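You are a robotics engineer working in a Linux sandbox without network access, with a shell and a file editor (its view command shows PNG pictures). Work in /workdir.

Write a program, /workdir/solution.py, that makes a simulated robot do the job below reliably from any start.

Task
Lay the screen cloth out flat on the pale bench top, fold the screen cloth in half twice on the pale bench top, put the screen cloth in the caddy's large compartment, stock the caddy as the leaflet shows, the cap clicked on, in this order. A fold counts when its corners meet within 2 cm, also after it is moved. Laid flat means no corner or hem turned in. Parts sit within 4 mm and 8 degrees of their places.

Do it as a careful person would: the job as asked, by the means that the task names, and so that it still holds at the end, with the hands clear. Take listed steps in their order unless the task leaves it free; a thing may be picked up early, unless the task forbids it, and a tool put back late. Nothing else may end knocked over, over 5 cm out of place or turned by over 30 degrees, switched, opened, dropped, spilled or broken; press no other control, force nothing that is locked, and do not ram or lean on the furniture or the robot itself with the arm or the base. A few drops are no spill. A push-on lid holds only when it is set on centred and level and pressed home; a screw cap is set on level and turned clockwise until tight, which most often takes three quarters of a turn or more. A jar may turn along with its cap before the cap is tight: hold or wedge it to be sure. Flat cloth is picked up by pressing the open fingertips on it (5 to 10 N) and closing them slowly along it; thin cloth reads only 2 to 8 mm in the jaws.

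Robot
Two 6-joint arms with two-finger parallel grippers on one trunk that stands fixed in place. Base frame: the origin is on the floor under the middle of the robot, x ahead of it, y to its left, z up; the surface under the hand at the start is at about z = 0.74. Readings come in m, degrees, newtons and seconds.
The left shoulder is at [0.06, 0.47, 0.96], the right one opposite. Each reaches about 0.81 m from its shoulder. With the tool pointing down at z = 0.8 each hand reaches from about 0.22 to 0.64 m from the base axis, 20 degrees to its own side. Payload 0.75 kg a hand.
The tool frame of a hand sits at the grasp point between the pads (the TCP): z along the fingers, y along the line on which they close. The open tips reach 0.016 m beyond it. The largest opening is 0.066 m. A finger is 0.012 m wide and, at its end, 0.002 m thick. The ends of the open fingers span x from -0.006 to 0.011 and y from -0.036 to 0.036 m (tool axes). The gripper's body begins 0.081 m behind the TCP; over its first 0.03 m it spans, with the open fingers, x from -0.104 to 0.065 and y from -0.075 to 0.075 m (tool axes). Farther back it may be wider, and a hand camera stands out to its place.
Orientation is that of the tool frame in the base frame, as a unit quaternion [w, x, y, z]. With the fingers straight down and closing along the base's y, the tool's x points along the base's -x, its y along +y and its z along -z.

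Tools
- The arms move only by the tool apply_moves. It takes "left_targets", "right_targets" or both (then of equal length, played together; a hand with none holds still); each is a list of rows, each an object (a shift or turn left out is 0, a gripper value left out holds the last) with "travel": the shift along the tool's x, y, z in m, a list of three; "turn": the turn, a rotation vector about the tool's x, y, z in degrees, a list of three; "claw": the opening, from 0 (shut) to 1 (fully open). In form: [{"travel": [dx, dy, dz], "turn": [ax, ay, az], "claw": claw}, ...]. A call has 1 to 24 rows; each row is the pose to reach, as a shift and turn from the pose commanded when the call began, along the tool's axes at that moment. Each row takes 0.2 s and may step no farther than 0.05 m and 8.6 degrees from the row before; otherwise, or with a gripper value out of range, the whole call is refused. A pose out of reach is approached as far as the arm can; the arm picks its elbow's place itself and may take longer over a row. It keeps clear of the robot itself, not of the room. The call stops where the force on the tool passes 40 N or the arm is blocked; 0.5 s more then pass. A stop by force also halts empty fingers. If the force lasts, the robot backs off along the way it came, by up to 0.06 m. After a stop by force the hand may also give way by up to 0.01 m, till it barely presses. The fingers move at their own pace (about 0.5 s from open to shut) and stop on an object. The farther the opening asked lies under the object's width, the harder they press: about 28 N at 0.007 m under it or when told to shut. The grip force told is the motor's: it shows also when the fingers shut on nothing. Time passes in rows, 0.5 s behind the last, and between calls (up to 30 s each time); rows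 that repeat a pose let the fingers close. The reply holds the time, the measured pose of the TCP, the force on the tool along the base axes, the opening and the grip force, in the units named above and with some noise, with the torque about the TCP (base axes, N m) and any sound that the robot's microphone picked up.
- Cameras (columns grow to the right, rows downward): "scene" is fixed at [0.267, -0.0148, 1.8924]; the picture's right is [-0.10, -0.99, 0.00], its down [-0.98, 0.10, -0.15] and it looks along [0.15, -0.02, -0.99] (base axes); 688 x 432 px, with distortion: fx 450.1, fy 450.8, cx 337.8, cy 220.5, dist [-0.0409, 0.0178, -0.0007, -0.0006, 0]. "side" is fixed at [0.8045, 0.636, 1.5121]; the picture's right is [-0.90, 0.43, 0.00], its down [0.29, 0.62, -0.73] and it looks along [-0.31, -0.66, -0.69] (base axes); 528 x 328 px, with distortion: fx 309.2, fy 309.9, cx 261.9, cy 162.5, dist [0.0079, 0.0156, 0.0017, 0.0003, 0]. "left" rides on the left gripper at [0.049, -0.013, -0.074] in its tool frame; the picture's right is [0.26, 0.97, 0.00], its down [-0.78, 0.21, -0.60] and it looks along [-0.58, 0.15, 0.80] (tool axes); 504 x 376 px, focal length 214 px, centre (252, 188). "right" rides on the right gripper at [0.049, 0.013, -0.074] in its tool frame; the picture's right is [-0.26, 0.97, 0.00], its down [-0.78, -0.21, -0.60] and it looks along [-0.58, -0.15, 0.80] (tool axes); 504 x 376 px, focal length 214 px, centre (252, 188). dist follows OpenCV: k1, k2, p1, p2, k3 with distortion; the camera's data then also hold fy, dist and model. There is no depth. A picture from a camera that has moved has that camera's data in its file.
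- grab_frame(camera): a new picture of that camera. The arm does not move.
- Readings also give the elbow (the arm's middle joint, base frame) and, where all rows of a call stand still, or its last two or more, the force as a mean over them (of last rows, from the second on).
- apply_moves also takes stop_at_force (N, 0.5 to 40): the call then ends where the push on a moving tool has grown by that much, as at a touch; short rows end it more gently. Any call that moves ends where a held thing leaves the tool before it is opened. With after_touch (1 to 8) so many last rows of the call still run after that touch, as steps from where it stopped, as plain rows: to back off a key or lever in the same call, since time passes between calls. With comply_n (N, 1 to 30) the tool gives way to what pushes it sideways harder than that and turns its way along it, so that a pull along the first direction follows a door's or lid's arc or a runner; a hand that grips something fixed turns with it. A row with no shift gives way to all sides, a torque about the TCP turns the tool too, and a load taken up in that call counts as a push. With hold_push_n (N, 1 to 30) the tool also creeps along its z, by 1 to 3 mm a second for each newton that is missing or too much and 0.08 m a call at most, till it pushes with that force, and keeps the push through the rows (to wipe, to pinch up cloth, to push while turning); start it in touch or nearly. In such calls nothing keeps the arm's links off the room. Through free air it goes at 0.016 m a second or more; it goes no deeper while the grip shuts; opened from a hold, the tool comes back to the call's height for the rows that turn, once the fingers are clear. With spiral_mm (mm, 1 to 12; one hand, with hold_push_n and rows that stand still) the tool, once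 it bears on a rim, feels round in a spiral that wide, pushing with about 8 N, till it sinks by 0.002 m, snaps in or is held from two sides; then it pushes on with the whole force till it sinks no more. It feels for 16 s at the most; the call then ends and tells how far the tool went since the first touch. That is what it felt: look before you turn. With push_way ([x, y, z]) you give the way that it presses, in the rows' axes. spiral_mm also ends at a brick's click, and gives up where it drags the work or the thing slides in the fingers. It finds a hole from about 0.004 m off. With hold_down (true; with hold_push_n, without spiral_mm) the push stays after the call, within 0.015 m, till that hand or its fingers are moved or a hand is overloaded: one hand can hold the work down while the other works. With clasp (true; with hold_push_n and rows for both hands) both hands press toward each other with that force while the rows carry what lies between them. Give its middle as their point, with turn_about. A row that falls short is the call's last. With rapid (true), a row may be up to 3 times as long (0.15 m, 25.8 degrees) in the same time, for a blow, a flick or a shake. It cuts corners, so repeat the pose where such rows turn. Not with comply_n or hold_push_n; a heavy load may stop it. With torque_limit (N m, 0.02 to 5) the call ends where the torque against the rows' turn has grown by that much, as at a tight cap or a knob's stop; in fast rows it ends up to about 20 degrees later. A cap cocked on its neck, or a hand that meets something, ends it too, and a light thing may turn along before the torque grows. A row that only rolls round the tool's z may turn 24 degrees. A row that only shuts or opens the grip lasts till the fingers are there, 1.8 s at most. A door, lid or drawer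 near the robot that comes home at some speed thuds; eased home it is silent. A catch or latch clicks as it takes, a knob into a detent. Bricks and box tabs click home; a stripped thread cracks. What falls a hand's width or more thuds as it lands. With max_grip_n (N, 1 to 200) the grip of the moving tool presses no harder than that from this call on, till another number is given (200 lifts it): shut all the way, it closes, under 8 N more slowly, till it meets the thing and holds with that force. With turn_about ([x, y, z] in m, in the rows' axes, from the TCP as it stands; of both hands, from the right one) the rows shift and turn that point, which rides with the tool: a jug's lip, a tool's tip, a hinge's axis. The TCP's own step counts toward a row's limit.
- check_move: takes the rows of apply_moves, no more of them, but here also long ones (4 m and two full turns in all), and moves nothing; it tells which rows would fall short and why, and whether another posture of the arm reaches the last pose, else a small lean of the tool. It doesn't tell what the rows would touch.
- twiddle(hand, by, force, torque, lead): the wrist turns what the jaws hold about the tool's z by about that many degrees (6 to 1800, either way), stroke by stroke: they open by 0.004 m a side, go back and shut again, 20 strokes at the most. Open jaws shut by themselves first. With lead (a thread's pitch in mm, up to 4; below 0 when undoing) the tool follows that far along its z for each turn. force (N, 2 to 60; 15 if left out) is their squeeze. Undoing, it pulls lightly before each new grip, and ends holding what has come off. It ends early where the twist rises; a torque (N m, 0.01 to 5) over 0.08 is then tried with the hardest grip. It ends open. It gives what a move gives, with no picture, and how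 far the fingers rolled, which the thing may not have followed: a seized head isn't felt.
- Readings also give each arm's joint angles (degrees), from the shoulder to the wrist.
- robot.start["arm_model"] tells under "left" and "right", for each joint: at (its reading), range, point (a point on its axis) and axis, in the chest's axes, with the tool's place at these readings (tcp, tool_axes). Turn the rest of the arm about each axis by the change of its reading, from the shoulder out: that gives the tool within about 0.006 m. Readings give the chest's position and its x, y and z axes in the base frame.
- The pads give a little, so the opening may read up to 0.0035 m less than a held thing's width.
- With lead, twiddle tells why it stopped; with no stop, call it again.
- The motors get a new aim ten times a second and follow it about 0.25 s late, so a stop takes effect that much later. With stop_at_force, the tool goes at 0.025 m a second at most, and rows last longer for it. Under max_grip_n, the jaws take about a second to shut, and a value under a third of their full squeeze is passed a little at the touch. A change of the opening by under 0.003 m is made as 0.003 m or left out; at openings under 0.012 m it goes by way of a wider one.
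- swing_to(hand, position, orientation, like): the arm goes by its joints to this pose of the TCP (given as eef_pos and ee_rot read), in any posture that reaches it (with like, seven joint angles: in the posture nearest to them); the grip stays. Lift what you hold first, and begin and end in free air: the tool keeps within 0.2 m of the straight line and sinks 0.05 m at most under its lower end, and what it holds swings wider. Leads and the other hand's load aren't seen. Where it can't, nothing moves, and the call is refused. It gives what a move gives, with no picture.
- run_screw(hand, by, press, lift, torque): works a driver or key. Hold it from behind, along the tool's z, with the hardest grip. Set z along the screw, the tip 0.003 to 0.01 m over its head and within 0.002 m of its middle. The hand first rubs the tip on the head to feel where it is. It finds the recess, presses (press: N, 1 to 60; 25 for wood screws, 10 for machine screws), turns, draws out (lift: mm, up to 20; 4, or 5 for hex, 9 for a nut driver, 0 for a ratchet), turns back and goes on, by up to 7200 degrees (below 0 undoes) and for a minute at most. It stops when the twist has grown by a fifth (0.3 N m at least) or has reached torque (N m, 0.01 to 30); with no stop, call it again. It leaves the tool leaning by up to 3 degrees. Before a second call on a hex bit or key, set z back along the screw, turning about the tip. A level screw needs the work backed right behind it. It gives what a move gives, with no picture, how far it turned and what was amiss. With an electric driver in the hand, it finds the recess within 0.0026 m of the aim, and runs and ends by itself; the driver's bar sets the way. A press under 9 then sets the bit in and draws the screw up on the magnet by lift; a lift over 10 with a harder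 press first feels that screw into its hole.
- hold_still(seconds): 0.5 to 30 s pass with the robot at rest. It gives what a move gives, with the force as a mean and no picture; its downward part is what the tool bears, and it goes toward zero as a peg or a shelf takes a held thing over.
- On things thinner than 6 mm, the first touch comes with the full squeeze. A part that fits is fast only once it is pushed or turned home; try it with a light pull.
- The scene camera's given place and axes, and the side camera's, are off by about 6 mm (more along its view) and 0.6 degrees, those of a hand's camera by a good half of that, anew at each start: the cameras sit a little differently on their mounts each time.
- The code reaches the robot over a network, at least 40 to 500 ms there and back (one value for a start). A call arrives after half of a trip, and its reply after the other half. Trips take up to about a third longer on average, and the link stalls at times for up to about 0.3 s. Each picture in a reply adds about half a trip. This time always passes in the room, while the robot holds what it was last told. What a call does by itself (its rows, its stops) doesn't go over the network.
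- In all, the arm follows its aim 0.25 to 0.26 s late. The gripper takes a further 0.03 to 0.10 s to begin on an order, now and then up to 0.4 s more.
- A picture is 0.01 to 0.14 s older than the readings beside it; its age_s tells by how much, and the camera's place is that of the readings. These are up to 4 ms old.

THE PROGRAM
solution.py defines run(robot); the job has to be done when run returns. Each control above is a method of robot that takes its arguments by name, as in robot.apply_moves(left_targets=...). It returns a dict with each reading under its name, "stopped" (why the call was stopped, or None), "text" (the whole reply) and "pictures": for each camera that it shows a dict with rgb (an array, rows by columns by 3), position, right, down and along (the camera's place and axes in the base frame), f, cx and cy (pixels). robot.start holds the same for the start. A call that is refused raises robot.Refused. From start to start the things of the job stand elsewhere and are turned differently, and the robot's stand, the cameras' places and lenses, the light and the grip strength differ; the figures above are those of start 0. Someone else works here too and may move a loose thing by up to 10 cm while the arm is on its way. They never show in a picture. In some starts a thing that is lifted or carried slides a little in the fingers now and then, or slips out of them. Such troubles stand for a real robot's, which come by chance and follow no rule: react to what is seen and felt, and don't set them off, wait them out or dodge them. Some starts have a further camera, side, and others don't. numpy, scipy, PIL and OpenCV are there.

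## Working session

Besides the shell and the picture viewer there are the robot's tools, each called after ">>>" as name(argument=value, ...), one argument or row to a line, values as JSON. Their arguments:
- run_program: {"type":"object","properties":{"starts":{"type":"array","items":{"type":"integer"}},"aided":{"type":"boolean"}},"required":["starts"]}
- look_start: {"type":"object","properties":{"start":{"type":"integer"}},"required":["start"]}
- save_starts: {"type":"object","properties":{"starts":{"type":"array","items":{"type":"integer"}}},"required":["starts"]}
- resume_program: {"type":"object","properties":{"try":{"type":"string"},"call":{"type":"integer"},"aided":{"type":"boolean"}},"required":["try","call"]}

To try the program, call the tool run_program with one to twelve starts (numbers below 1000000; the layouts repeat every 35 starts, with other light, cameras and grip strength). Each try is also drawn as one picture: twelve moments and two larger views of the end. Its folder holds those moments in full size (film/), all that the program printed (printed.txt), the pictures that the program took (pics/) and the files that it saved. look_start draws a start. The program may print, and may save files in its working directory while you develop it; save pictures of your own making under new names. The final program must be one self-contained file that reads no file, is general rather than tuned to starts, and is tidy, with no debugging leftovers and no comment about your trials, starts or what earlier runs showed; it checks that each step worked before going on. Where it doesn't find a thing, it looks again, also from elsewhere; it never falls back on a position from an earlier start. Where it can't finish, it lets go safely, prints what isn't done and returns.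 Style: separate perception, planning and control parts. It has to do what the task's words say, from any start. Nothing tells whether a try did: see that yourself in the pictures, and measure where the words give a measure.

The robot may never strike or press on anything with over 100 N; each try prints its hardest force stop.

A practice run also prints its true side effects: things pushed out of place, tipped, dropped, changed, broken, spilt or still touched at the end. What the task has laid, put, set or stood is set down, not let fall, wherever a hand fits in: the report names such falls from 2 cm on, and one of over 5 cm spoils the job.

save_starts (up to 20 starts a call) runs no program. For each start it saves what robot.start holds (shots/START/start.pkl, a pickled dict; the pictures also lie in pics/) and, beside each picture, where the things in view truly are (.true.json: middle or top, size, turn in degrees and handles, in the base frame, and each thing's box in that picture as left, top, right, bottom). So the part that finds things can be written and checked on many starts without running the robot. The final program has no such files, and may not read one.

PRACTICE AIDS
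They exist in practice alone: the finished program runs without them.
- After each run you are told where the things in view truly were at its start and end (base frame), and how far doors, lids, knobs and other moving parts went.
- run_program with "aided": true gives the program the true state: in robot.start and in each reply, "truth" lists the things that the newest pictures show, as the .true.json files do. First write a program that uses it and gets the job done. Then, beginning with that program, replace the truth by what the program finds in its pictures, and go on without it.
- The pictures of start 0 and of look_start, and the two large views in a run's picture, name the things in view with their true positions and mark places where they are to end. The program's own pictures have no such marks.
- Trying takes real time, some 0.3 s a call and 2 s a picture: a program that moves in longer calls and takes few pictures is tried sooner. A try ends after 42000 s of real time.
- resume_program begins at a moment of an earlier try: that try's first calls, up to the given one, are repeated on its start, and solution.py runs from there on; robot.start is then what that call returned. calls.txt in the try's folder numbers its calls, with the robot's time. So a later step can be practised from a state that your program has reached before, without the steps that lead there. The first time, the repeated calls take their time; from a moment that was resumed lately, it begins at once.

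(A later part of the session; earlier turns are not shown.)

View /workdir/view/a.png

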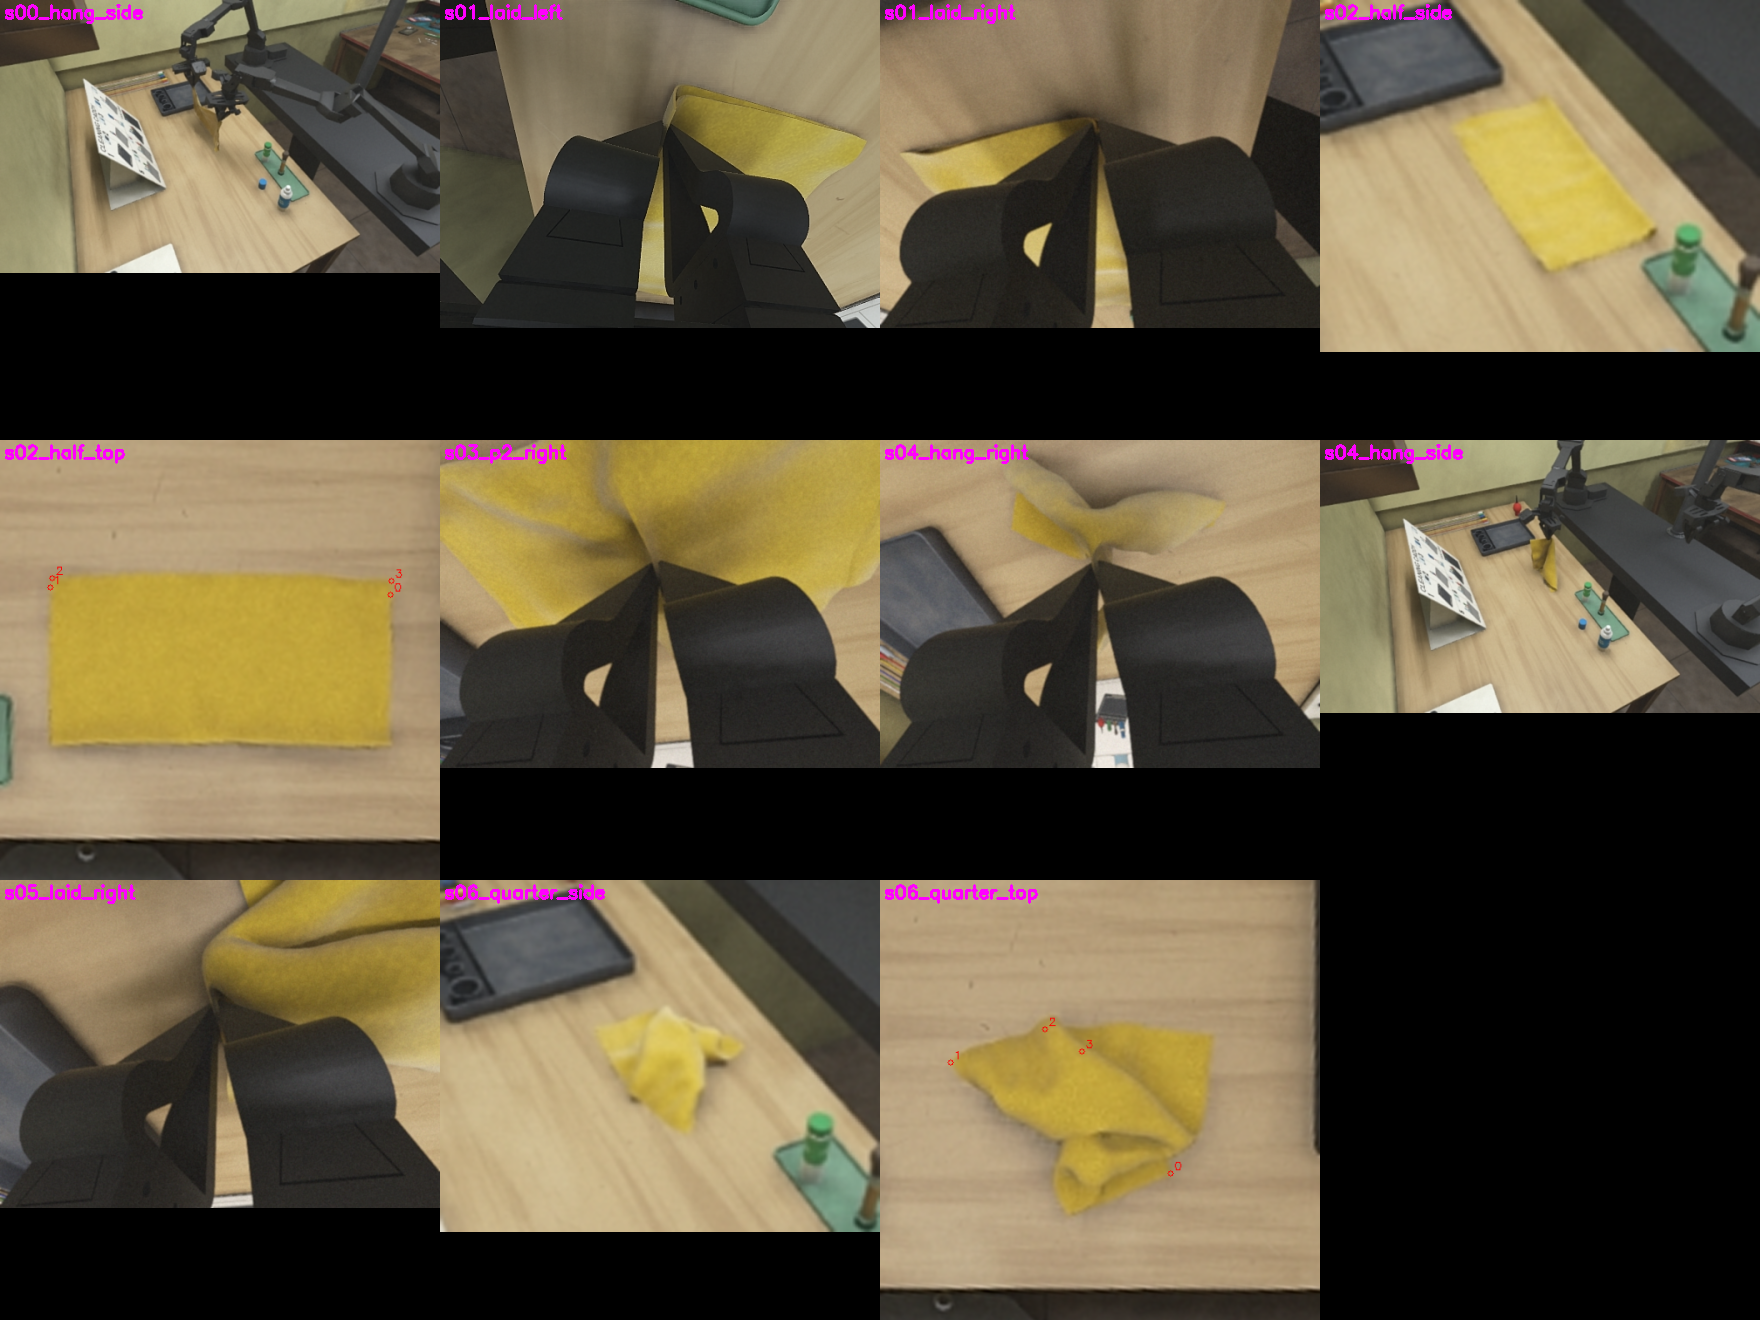

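```bash
cd /workdir; wc -l src/*.py dev/*.py; cat src/00_head.py src/10_geometry.py src/20_percept_base.py
```

```text
    22 src/00_head.py
   238 src/10_geometry.py
    75 src/20_percept_base.py
   197 src/21_calibration.py
    90 src/22_cloth_view.py
   104 src/30_plan_base.py
   107 src/31_plan_hands.py
   226 src/50_control.py
    35 src/60_setup.py
     9 dev/build.py
    18 dev/calviews.py
    50 dev/dbg.py
     9 dev/dry.py
    15 dev/e1.py
    17 dev/e2.py
    13 dev/e3.py
    20 dev/e4.py
    18 dev/e5.py
     9 dev/e6.py
    18 dev/e7.py
     3 dev/e8.py
    24 dev/e9.py
    42 dev/fing.py
    47 dev/fit.py
    37 dev/kin.py
    23 dev/lag.py
  1094 dev/lib.py
    23 dev/prof.py
    96 dev/reg.py
    11 dev/show.py
    26 dev/tcal.py
    51 dev/util.py
    69 dev/x.py
  2836 total
"""Spread and fold the screen cloth, put it in the caddy, and stock the caddy.

The file has five parts: geometry, perception, planning, control and the job.
Lengths are in metres, angles in degrees unless a name or a comment says otherwise.
"""
import itertools
from dataclasses import dataclass, field

import cv2
import numpy as np
from scipy.ndimage import map_coordinates
from scipy.optimize import brentq, least_squares
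from scipy.spatial.distance import cdist
from scipy.spatial.transform import Rotation

BENCH_Z = 0.74
SIDES = ("left", "right")
UP = np.array([0.0, 0.0, 1.0])


class Trouble(Exception):
    """A step could not be done."""


# ======================================================================================
# Geometry: rotations, the arms' kinematics and the cameras
# ======================================================================================

SHOULDER = {"left": np.array([0.06, 0.47, 0.96]), "right": np.array([0.06, -0.47, 0.96])}
MIRROR = {"left": -1.0, "right": 1.0}
UPPER_ARM, FOREARM, HAND = np.array([0.06, 0.0, 0.3]), 0.3, 0.1997
FINGERS_DOWN = np.diag([-1.0, 1.0, -1.0])
FINGERS_AHEAD = np.array([[0.0, 0.0, 1.0], [0.0, 1.0, 0.0], [-1.0, 0.0, 0.0]])
FULL_OPENING = 0.066
TIP = np.array([0.0035, 0.0, 0.0155])          # midway between the fingertips, in tool axes
CAMERA_PLACE = {"left": np.array([0.04858, -0.01287, -0.07434]),
                "right": np.array([0.04885, 0.01200, -0.07430])}
CAMERA_AXES = {"left": np.array([[0.2567, -0.7758, -0.5765], [0.9665, 0.2061, 0.1530], [0.0002, -0.5964, 0.8027]]),
               "right": np.array([[-0.2552, -0.7760, -0.5768], [0.9669, -0.2050, -0.1520], [-0.0003, -0.5965, 0.8026]])}


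def rot_x(angle):
    c, s = np.cos(np.radians(angle)), np.sin(np.radians(angle))
    return np.array([[1, 0, 0], [0, c, -s], [0, s, c]])


def rot_y(angle):
    c, s = np.cos(np.radians(angle)), np.sin(np.radians(angle))
    return np.array([[c, 0, s], [0, 1, 0], [-s, 0, c]])


def rot_z(angle):
    c, s = np.cos(np.radians(angle)), np.sin(np.radians(angle))
    return np.array([[c, -s, 0], [s, c, 0], [0, 0, 1]])


def turn_matrix(vector):
    """The rotation for a rotation vector in radians."""
    return Rotation.from_rotvec(vector).as_matrix()


def turn_vector(matrix):
    """The rotation vector, in radians, of a rotation."""
    return Rotation.from_matrix(matrix).as_rotvec()


def unit(vector):
    vector = np.asarray(vector, float)
    return vector / (np.linalg.norm(vector, axis=-1, keepdims=True) + 1e-12)


def length(vector):
    return np.linalg.norm(vector, axis=-1)


def heading(vector):
    return float(np.degrees(np.arctan2(vector[1], vector[0])))


def direction(angle):
    return np.array([np.cos(np.radians(angle)), np.sin(np.radians(angle))])


def wrap(angle, period=360.0):
    return (angle + period / 2) % period - period / 2


def at_height(point, z):
    return np.array([point[0], point[1], z])


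def hand_axes(yaw, lean=0.0):
    """Tool axes with the fingers down, leaning towards the heading yaw, and closing across it."""
    return rot_z(yaw) @ rot_y(-lean) @ FINGERS_DOWN


@dataclass
class Pose:
    place: np.ndarray
    axes: np.ndarray

    def point(self, local):
        return self.place + np.asarray(local) @ self.axes.T

    def local(self, point):
        return (np.asarray(point) - self.place) @ self.axes

    def shifted(self, shift):
        return Pose(self.place + shift, self.axes)

    @property
    def tip(self):
        return self.point(TIP)

    @staticmethod
    def with_tip(tip, axes):
        return Pose(np.asarray(tip) - axes @ TIP, axes)


def forward(side, joints):
    mirror = MIRROR[side]
    axes = rot_z(mirror * joints[0]) @ rot_y(joints[1])
    place = SHOULDER[side] + axes @ UPPER_ARM
    axes = axes @ rot_y(joints[2] - 90)
    place = place + FOREARM * axes[:, 0]
    axes = axes @ rot_x(mirror * joints[3]) @ rot_y(joints[4]) @ rot_x(mirror * joints[5])
    return Pose(place + HAND * axes[:, 0], axes @ FINGERS_AHEAD)


def inverse(side, pose):
    """Joint angles with the elbow up. Out of reach, the arm is stretched towards the pose."""
    wrist = pose.place - HAND * pose.axes[:, 2] - SHOULDER[side]
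    upper = length(UPPER_ARM)
    span = np.clip(length(wrist), 0.05, upper + FOREARM - 1e-6)
    kink = np.degrees(np.arctan2(UPPER_ARM[0], UPPER_ARM[2]))
    rise = np.degrees(np.arctan2(wrist[2], length(wrist[:2])))
    at_shoulder = np.degrees(np.arccos((upper ** 2 + span ** 2 - FOREARM ** 2) / (2 * upper * span)))
    at_elbow = np.degrees(np.arccos((upper ** 2 + FOREARM ** 2 - span ** 2) / (2 * upper * FOREARM)))
    azimuth, shoulder, elbow = heading(wrist), 90 - kink - rise - at_shoulder, 180 - at_elbow + kink
    m = (rot_z(azimuth) @ rot_y(shoulder + elbow - 90)).T @ pose.axes @ FINGERS_AHEAD.T
    roll, pitch, twist = np.degrees([np.arctan2(m[1, 0], -m[2, 0]), np.arccos(np.clip(m[0, 0], -1, 1)),
                                     np.arctan2(m[0, 1], m[0, 2])])
    mirror = MIRROR[side]
    return np.array([mirror * azimuth, shoulder, elbow, mirror * roll, pitch, mirror * twist])


@dataclass
class ArmErrors:
    """How an arm and its camera truly differ from what the motors read."""
    side: str
    values: np.ndarray = field(default_factory=lambda: np.zeros(18))
    SPREAD = np.r_[2.0, 1.0, 1.0, 4.0, 1.5, 3.0, [0.004] * 3, [0.004] * 3, [0.006] * 3, [0.5] * 3]

    def joint_errors(self, joints):
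        offsets, flex = self.values[:6].copy(), self.values[15:18]
        offsets[[1, 2, 4]] += flex * gravity_levers(joints) / [0.4, 0.3, 0.2]
        return offsets

    def true_pose(self, joints):
        return forward(self.side, joints + self.joint_errors(joints)).shifted(self.values[6:9])

    def motor_angles(self, pose):
        joints = inverse(self.side, pose.shifted(-self.values[6:9]))
        return joints - self.joint_errors(joints)

    def camera_on_hand(self):
        return Pose(CAMERA_PLACE[self.side] + self.values[9:12],
                    turn_matrix(self.values[12:15]) @ CAMERA_AXES[self.side])

    def camera_pose(self, joints):
        hand, mount = self.true_pose(joints), self.camera_on_hand()
        return Pose(hand.point(mount.place), hand.axes @ mount.axes)


def gravity_levers(joints):
    """The levers on which the arm's weight acts at the shoulder, the elbow and the wrist."""
    upper = (rot_y(joints[1]) @ UPPER_ARM)[0]
    fore = FOREARM * np.cos(np.radians(joints[1] + joints[2] - 90))
    hand = HAND * np.cos(np.radians(joints[1] + joints[2] + joints[4] - 90))
    return np.array([upper + 0.65 * fore + 0.25 * hand, fore + 0.4 * hand, hand])


class View:
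    """A picture with its camera's lens and pose."""

    def __init__(self, picture):
        self.rgb = np.asarray(picture["rgb"])
        u, _, vt = np.linalg.svd(np.array([picture["right"], picture["down"], picture["along"]], float).T)
        self.pose = Pose(np.array(picture["position"], float), u @ vt)
        self.focal = np.array([picture["f"], picture.get("fy", picture["f"])], float)
        self.centre = np.array([picture["cx"], picture["cy"]], float) - 0.5
        self.distortion = np.array(picture.get("dist", np.zeros(5)), float)
        self.joints = None
        self.cache = {}

    def distort(self, xy):
        if not self.distortion.any():
            return xy
        k1, k2, p1, p2, k3 = self.distortion
        x, y = xy[..., 0], xy[..., 1]
        r2 = x * x + y * y
        k = 1 + r2 * (k1 + r2 * (k2 + r2 * k3))
        return np.stack([x * k + 2 * p1 * x * y + p2 * (r2 + 2 * x * x),
                         y * k + p1 * (r2 + 2 * y * y) + 2 * p2 * x * y], -1)

    def project(self, points, pose=None):
        """Pixels of points; what lies behind the camera lands far outside the picture."""
        local = (pose or self.pose).local(points)
        xy = local[..., :2] / np.maximum(local[..., 2:], 1e-3)
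        pixels = self.distort(np.clip(xy, -1.8, 1.8)) * self.focal + self.centre
        return np.where(local[..., 2:] > 0.01, pixels, -1e3)

    def rays(self, pixels):
        seen = (np.asarray(pixels, float) - self.centre) / self.focal
        xy = seen
        for _ in range(6):
            xy = xy + seen - self.distort(xy)
        return np.concatenate([xy, np.ones_like(xy[..., :1])], -1) @ self.pose.axes.T

    def on_plane(self, pixels, z=BENCH_Z):
        rays = self.rays(pixels)
        return self.pose.place + rays * (z - self.pose.place[2]) / rays[..., 2:]

    def inside(self, pixels, margin=0):
        size = np.array(self.rgb.shape[1::-1])
        return ((pixels >= margin) & (pixels <= size - 1 - margin)).all(-1)


class Grid:
    """A map of part of the bench seen from above: rows run along -x, columns along -y."""

    def __init__(self, low, high, cell):
        self.high, self.cell = np.array(high[:2], float), cell
        self.shape = tuple(np.round((self.high - low[:2]) / cell).astype(int) + 1)
        self.xy = self.place(np.stack(np.indices(self.shape), -1))

    def place(self, index):
        return self.high - np.asarray(index) * self.cell

    def index(self, place):
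        return (self.high - np.asarray(place)[..., :2]) / self.cell

    def pixels(self, view, z=BENCH_Z, pose=None):
        points = np.dstack([self.xy, np.full(self.shape, z)])
        return view.project(points, pose).astype(np.float32)

    def read(self, layer, places):
        return sample(layer, self.index(places)[..., ::-1])


def sample(image, pixels):
    """Interpolated values of a one-channel image at (column, row) positions; 0 outside."""
    pixels = np.asarray(pixels, float)
    flat = pixels.reshape(-1, 2)
    values = map_coordinates(image.astype(np.float32, copy=False), [flat[:, 1], flat[:, 0]], order=1)
    return values.reshape(pixels.shape[:-1])


def remap(image, pixels):
    return cv2.remap(image.astype(np.float32, copy=False), pixels, None, cv2.INTER_LINEAR)


# ======================================================================================
# Perception: colours and edges
# ======================================================================================

def blur(image, sigma):
    return cv2.GaussianBlur(image.astype(np.float32, copy=False), (0, 0), sigma)


def disc(radius):
    size = 2 * max(int(round(radius)), 0) + 1
    return cv2.getStructuringElement(cv2.MORPH_ELLIPSE, (size, size))


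def grow(mask, radius):
    return cv2.dilate(mask.astype(np.uint8), disc(radius)) > 0


def shrink(mask, radius):
    return cv2.erode(mask.astype(np.uint8), disc(radius)) > 0


def blobs(mask, smallest=1):
    """The connected parts of a mask, largest first."""
    count, labels, stats, _ = cv2.connectedComponentsWithStats(mask.astype(np.uint8))
    order = sorted(range(1, count), key=lambda i: -stats[i, cv2.CC_STAT_AREA])
    return [labels == i for i in order if stats[i, cv2.CC_STAT_AREA] >= smallest]


def log_colours(rgb, sigma):
    """log(red / green), log(green / blue) and log(green) of each pixel."""
    logs = np.log(blur(rgb, sigma) + 4)
    return np.dstack([logs[..., 0] - logs[..., 1], logs[..., 1] - logs[..., 2], logs[..., 1]])


def wood_colour(rgb):
    """The log colour of the bench top: the commonest pale, warm colour in the picture."""
    values = log_colours(rgb, 1.0).reshape(-1, 3)
    values = values[(values[:, 2] > np.log(90)) & (abs(values[:, 0] - 0.2) < 0.19) & (abs(values[:, 1] - 0.4) < 0.3)]
    if len(values) < 500:
        return np.array([0.18, 0.36, 5.05])
    counts, reds, blues = np.histogram2d(values[:, 0], values[:, 1], bins=[38, 30], range=[[0.01, 0.39], [0.1, 0.7]])
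    i, j = np.unravel_index(blur(counts, 1.5).argmax(), counts.shape)
    near = (abs(values[:, 0] - reds[i] - 0.005) < 0.04) & (abs(values[:, 1] - blues[j] - 0.01) < 0.08)
    return np.median(values[near], axis=0)


def tints(view):
    """Log colours relative to the bench top, which takes out the light's and the camera's cast."""
    if "tints" not in view.cache:
        view.cache["tints"] = log_colours(view.rgb, 0.8) - wood_colour(view.rgb)
    return view.cache["tints"]


def wood_mask(view):
    tint = tints(view)
    mask = ((tint[..., 0] / 0.085) ** 2 + (tint[..., 1] / 0.17) ** 2 < 1) & (tint[..., 2] > -0.5)
    return grow(shrink(grow(mask, 1), 2), 1)


def find_edges(image, pixels, normals, reach):
    """Where the image rises most along each normal, within reach pixels, and by how much a pixel."""
    steps = np.arange(-reach - 0.5, reach + 0.6, 0.5)
    slope = np.gradient(sample(image, pixels[:, None] + steps[:, None] * normals[:, None]), 0.5, axis=1)
    best = slope[:, 1:-1].argmax(1) + 1
    before, peak, after = (slope[np.arange(len(pixels)), best + k] for k in (-1, 0, 1))
    offset = steps[best] + 0.25 * np.clip((before - after) / (before - 2 * peak + after - 1e-9), -2, 2)
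    return pixels + offset[:, None] * normals, np.where((peak >= before) & (peak >= after), peak, 0.0)


def normals_of(pixels, ahead):
    """Unit normals on the right-hand side of the steps from pixels to ahead, as the picture shows them."""
    along = unit(ahead - pixels)
    return np.stack([-along[..., 1], along[..., 0]], -1)
```

```bash
cd /workdir; cat src/22_cloth_view.py src/30_plan_base.py src/31_plan_hands.py
```

```text
# ======================================================================================
# Perception: the cloth's outline
# ======================================================================================

CLOTH_Z = BENCH_Z + 0.002


def yellowness(view):
    """How much less blue than the bench top each warm pixel is: 0 on the wood, up to 0.6 on the cloth."""
    if "yellow" not in view.cache:
        tint = tints(view)
        warm = (tint[..., 0] > -0.16) & (tint[..., 0] < 0.24) & (tint[..., 2] > -1.3)
        view.cache["yellow"] = (1 - np.exp(-tint[..., 1])) * warm
    return view.cache["yellow"]


def cloth_mask(view, grid, z=CLOTH_Z):
    """The cloth on a map. Its sheen makes some folds pale, so the border is set by the yellow next to it."""
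    yellow = remap(yellowness(view), grid.pixels(view, z))
    pixel = (view.pose.place[2] - z) / view.focal[0] / grid.cell
    rough = yellow > 0.13
    mask = shrink(rough, 2.2 * pixel) | (rough & (yellow > 0.5 * cv2.dilate(yellow, disc(2.5 * pixel))))
    return grow(shrink(mask, 0.002 / grid.cell), 0.002 / grid.cell), yellow


def polygon_area(points):
    x, y = points.T
    return 0.5 * float(x @ np.roll(y, -1) - y @ np.roll(x, -1))


def resampled(ring, step):
    """Evenly spaced points along a closed line."""
    ring = np.vstack([ring, ring[:1]])
    way = np.r_[0, np.cumsum(length(np.diff(ring, axis=0)))]
    marks = np.linspace(0, way[-1], max(int(way[-1] / step), 8), endpoint=False)
    return np.stack([np.interp(marks, way, ring[:, k]) for k in range(2)], -1)


class Outline:
    """The cloth's outline on the bench, anticlockwise."""
    STEP = 0.002

    def __init__(self, points):
        self.points = resampled(points if polygon_area(points) > 0 else points[::-1], self.STEP)
        self.area = polygon_area(self.points)
        moments = cv2.moments(self.points.astype(np.float32) * 1000)
        self.middle = np.array([moments["m10"], moments["m01"]]) / moments["m00"] / 1000

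    def along(self, index, way):
        """The point so far along the outline from the point with that index."""
        return self.points[(index + int(round(way / self.STEP))) % len(self.points)]

    def nearest(self, point):
        return int(length(self.points - point[:2]).argmin())

    def depth(self, points):
        """How far inside the outline each point lies; negative outside."""
        ring = (self.points * 1000).astype(np.float32)
        return np.array([cv2.pointPolygonTest(ring, (float(x), float(y)), True)
                         for x, y in np.atleast_2d(points)[:, :2] * 1000]) / 1000

    def angles(self, span):
        """The inner angle at each point, between the points span before and behind it."""
        index = np.arange(len(self.points))
        back, ahead = self.along(index, -span) - self.points, self.along(index, span) - self.points
        return np.degrees(np.arctan2(ahead[:, 0] * back[:, 1] - ahead[:, 1] * back[:, 0], (back * ahead).sum(1))) % 360

    def tips(self, span=0.03, widest=135):
        """The indices of the outline's sharp points, sharpest first."""
        angles, reach = self.angles(span), int(span / self.STEP)
        around_each = np.min([np.roll(angles, shift) for shift in range(-reach, reach + 1)], axis=0)
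        return sorted(np.flatnonzero((angles <= around_each) & (angles < widest)), key=lambda i: angles[i])

    def outward(self, index, span=0.03):
        """The direction in which the outline points at a tip, or faces on an edge."""
        chord = unit(self.points[index] - self.along(index, -span)) + unit(self.along(index, span) - self.points[index])
        return unit([chord[1], -chord[0]])


def see_cloth(view, z=CLOTH_Z):
    """The outline of the largest yellow patch, or None."""
    grid = Grid(np.array([0.1, -0.75]), np.array([0.9, 0.65]), 0.001)
    mask, yellow = cloth_mask(view, grid, z)
    patches = [patch for patch in blobs(mask, smallest=1500) if np.percentile(yellow[patch], 90) > 0.25]
    if not patches:
        return None
    ring = max(cv2.findContours(patches[0].astype(np.uint8), cv2.RETR_EXTERNAL, cv2.CHAIN_APPROX_NONE)[0], key=len)
    return Outline(grid.place(ring[:, 0, ::-1].astype(float)))


# ======================================================================================
# Planning: reach, room and ways through free air
# ======================================================================================

JOINT_LIMITS = np.array([[-165, 165], [-98, 67.5], [20, 170], [-120, 120], [12, 120], [-168, 168]])
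SAFE_Z = BENCH_Z + 0.16           # empty fingertips at this height pass over all that stands near


def reach_left(errors, pose):
    """How many degrees the tightest joint has to spare at a pose; negative out of reach."""
    joints = errors.motor_angles(pose)
    return float(min((joints - JOINT_LIMITS[:, 0]).min(), (JOINT_LIMITS[:, 1] - joints).min()))


def leaning(side, place, yaw, lean):
    """Tool axes that close across the heading yaw, and lean away from the shoulder."""
    radial = heading(np.asarray(place)[:2] - SHOULDER[side][:2])
    return rot_z(radial) @ rot_y(-lean) @ rot_z(-radial) @ hand_axes(yaw)


def ball_box(low, high, radius):
    """Balls (x, y, z, radius) that fill a box."""
    ticks = [np.linspace(a + radius, b - radius, int(np.ceil((b - a) / radius / 1.3))) for a, b in zip(low, high)]
    return np.array([[*centre, radius * 1.1] for centre in itertools.product(*ticks)])


HAND_BALLS = np.vstack([ball_box([-0.042, -0.075, -0.125], [0.042, 0.075, -0.081], 0.02),
                        ball_box([-0.04, -0.04, -0.2], [0.04, 0.04, -0.125], 0.035),
                        ball_box([-0.116, -0.026, -0.145], [-0.04, 0.026, -0.085], 0.025),
                        ball_box([0.03, -0.03, -0.11], [0.068, 0.03, -0.066], 0.018)])


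def hand_balls(pose, opening):
    """The hand as balls (x, y, z, radius) in the base frame. The fingers taper towards their tips."""
    rise = np.array([0.002, 0.008, 0.015, 0.024, 0.035, 0.048, 0.063, 0.08])
    radius = 0.002 + 0.19 * rise
    fingers = [np.c_[TIP[0] + edge * 0.004 + 0 * rise, sign * (opening / 2 + radius), TIP[2] - rise, radius]
               for sign in (-1, 1) for edge in (-1, 1)]
    balls = np.vstack([*fingers, HAND_BALLS])
    return np.c_[pose.point(balls[:, :3]), balls[:, 3]]


def arm_balls(side, pose, opening=FULL_OPENING):
    joints, wrist = inverse(side, pose), pose.place - HAND * pose.axes[:, 2]
    elbow = SHOULDER[side] + rot_z(MIRROR[side] * joints[0]) @ rot_y(joints[1]) @ UPPER_ARM
    return np.vstack([hand_balls(pose, opening), np.c_[np.linspace(wrist, elbow, 7), np.full(7, 0.042)]])


def arms_apart(poses):
    left, right = (arm_balls(side, poses[side]) for side in SIDES)
    return float((cdist(left[:, :3], right[:, :3]) - left[:, 3:] - right[:, 3]).min())


@dataclass
class Solid:
    """An upright prism on the bench: a rectangle, widened all round by a radius."""
    middle: np.ndarray
    top: float
    radius: float = 0.0
    half: tuple = (0.0, 0.0)
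    yaw: float = 0.0

    def beside(self, points):
        """The distance of points from the prism as seen from above."""
        off = abs((np.asarray(points)[..., :2] - self.middle[:2]) @ rot_z(self.yaw)[:2, :2]) - self.half
        return length(np.maximum(off, 0)) + np.minimum(off.max(-1), 0) - self.radius

    def distance(self, points):
        off = np.stack([self.beside(points), points[..., 2] - self.top], -1)
        return length(np.maximum(off, 0)) + np.minimum(off.max(-1), 0)


def clearance(balls, solids):
    return min([float((solid.distance(balls[:, :3]) - balls[:, 3]).min()) for solid in solids], default=1.0)


def polar_pose(side, azimuth, reach, z, lean=0.0, twist=0.0):
    """A pose at an azimuth (towards the robot's middle) and a reach from the shoulder."""
    yaw = MIRROR[side] * azimuth
    return Pose(at_height(SHOULDER[side][:2] + reach * direction(yaw), z),
                hand_axes(yaw, lean) @ rot_z(-MIRROR[side] * twist))


def stowed(side):
    """Over the robot's own base, where the hand hides nothing of the bench."""
    return polar_pose(side, 88, 0.24, 1.04)


def paths_apart(paths):
    """The least distance between the arms as they follow their paths row by row."""
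    count = max(len(path) for path in paths.values())
    return min(arms_apart({side: path[min(row, len(path) - 1)] for side, path in paths.items()}) for row in range(count))


def transit(starts, goals, speed):
    """Paths that take the hands to their goals, one waiting for the other where they would meet."""
    paths = {side: around(side, starts[side], goals[side], speed) if side in goals else [starts[side]] for side in SIDES}
    options = [paths] + [{**paths, side: [starts[side]] * wait + paths[side]} for wait in (4, 8, 16, 32) for side in goals]
    for option in options:
        if paths_apart(option) > 0.015:
            return {side: option[side] for side in goals}
    return None


# ======================================================================================
# Planning: pinches, and ways for one or two hands that hold the cloth
# ======================================================================================

PINCH_OPENING = 0.035
ROW_STEP = 0.03


def reaching(errors, tip, yaw, least=0.0):
    """The most upright pose that brings the fingertips to a point; None out of reach."""
    pose_at = lambda lean: Pose.with_tip(tip, leaning(errors.side, tip, yaw, lean))
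    spare = lambda lean: reach_left(errors, pose_at(lean)) - 1.5
    for lean in np.arange(least, 91, 6.0):
        if spare(lean) >= 0:
            return pose_at(lean if lean == least else brentq(spare, lean - 6, lean, xtol=0.2))
    return None


def filled_in(keys, turning=6.0):
    """Rows from key to key; a key is x, y, z, a heading, and anything else that changes evenly."""
    keys = np.array(keys, float)
    counts = np.maximum(length(np.diff(keys[:, :3], axis=0)) / ROW_STEP, abs(np.diff(keys[:, 3])) / turning).astype(int) + 1
    return np.vstack([np.linspace(a, b, count + 1)[1:] for a, b, count in zip(keys, keys[1:], counts)])


def hand_path(errors, rows):
    """Poses for rows of x, y, z and yaw; None if one is out of reach."""
    path = []
    for row in rows:
        path.append(reaching(errors, np.array(row[:3]), row[3]))
        if path[-1] is None:
            return None
    return path


def bar_paths(errors, rows, twists):
    """Poses of both hands for rows that give the line between their tips: its middle, heading and length."""
    paths = {}
    for side in SIDES:
        paths[side] = hand_path(errors[side], [[*(row[:2] + MIRROR[side] * row[4] / 2 * direction(row[3])), row[2],
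                                                row[3] + twists[side]] for row in np.array(rows, float)])
        if paths[side] is None:
            return None
    return paths


def paths_clear(paths, solids, margin=0.004):
    """Whether hands with shut fingers keep clear of each other and of the solids."""
    if paths is None or (len(paths) == 2 and paths_apart(paths) < 0.008):
        return False
    return all(clearance(hand_balls(pose, 0.004), solids) > margin for path in paths.values() for pose in path)


@dataclass
class Spot:
    """A place on the cloth to pinch. The fingers raise a ridge with this heading, give or take the slack."""
    place: np.ndarray
    ridge: float
    slack: float = 30.0
    opening: float = PINCH_OPENING


@dataclass
class Pinch:
    """A way to pinch a spot: the pose with both fingertips on the bench."""
    pose: Pose
    yaw: float
    opening: float
    cost: float

    def above(self, height):
        return self.pose.shifted(UP * height)


def pinches(errors, spot, solids):
    """The ways for one hand to pinch a spot, best first."""
    found, radial = [], heading(spot.place - SHOULDER[errors.side][:2])
    for flip, off in itertools.product((0, 180), np.arange(-90, 90, 10.0)):
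        if abs(off) > spot.slack:
            continue
        yaw = radial + wrap(spot.ridge + flip + off - radial)
        for lean in (0, 8, 15, -10, 21, 26, -20, 31, 36, 40):
            option = Pinch(Pose.with_tip(at_height(spot.place, BENCH_Z), hand_axes(yaw, lean)), yaw, spot.opening,
                           (off / 30) ** 2 + (lean / 35) ** 2 + (abs(yaw - radial) / 200) ** 2)
            if (all(reach_left(errors, option.above(height)) > 0.5 for height in (-0.004, SAFE_Z - BENCH_Z))
                    and all(clearance(hand_balls(option.above(height), spot.opening + 0.004), solids) > 0.003
                            for height in (0, 0.02, 0.05, 0.08))):
                found.append(option)
                break
    return sorted(found, key=lambda option: option.cost)


def pinch_pairs(errors, spots, solids):
    """The ways to pinch two spots, the first with the left hand, best first."""
    left, right = (pinches(errors[side], spot, solids) for side, spot in zip(SIDES, spots))
    for pair in sorted(itertools.product(left, right), key=lambda pair: pair[0].cost + pair[1].cost):
        if arms_apart({side: option.pose for side, option in zip(SIDES, pair)}) > 0.015:
            yield dict(zip(SIDES, pair))


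def bar_between(grips):
    """The key of the line between two pinches, and each hand's yaw against that line."""
    left, right = (grips[side].pose.tip for side in SIDES)
    way = -90 + wrap(heading(right - left) + 90)
    return np.r_[(left + right) / 2, way, length(right - left)], {side: grips[side].yaw - way for side in SIDES}
```

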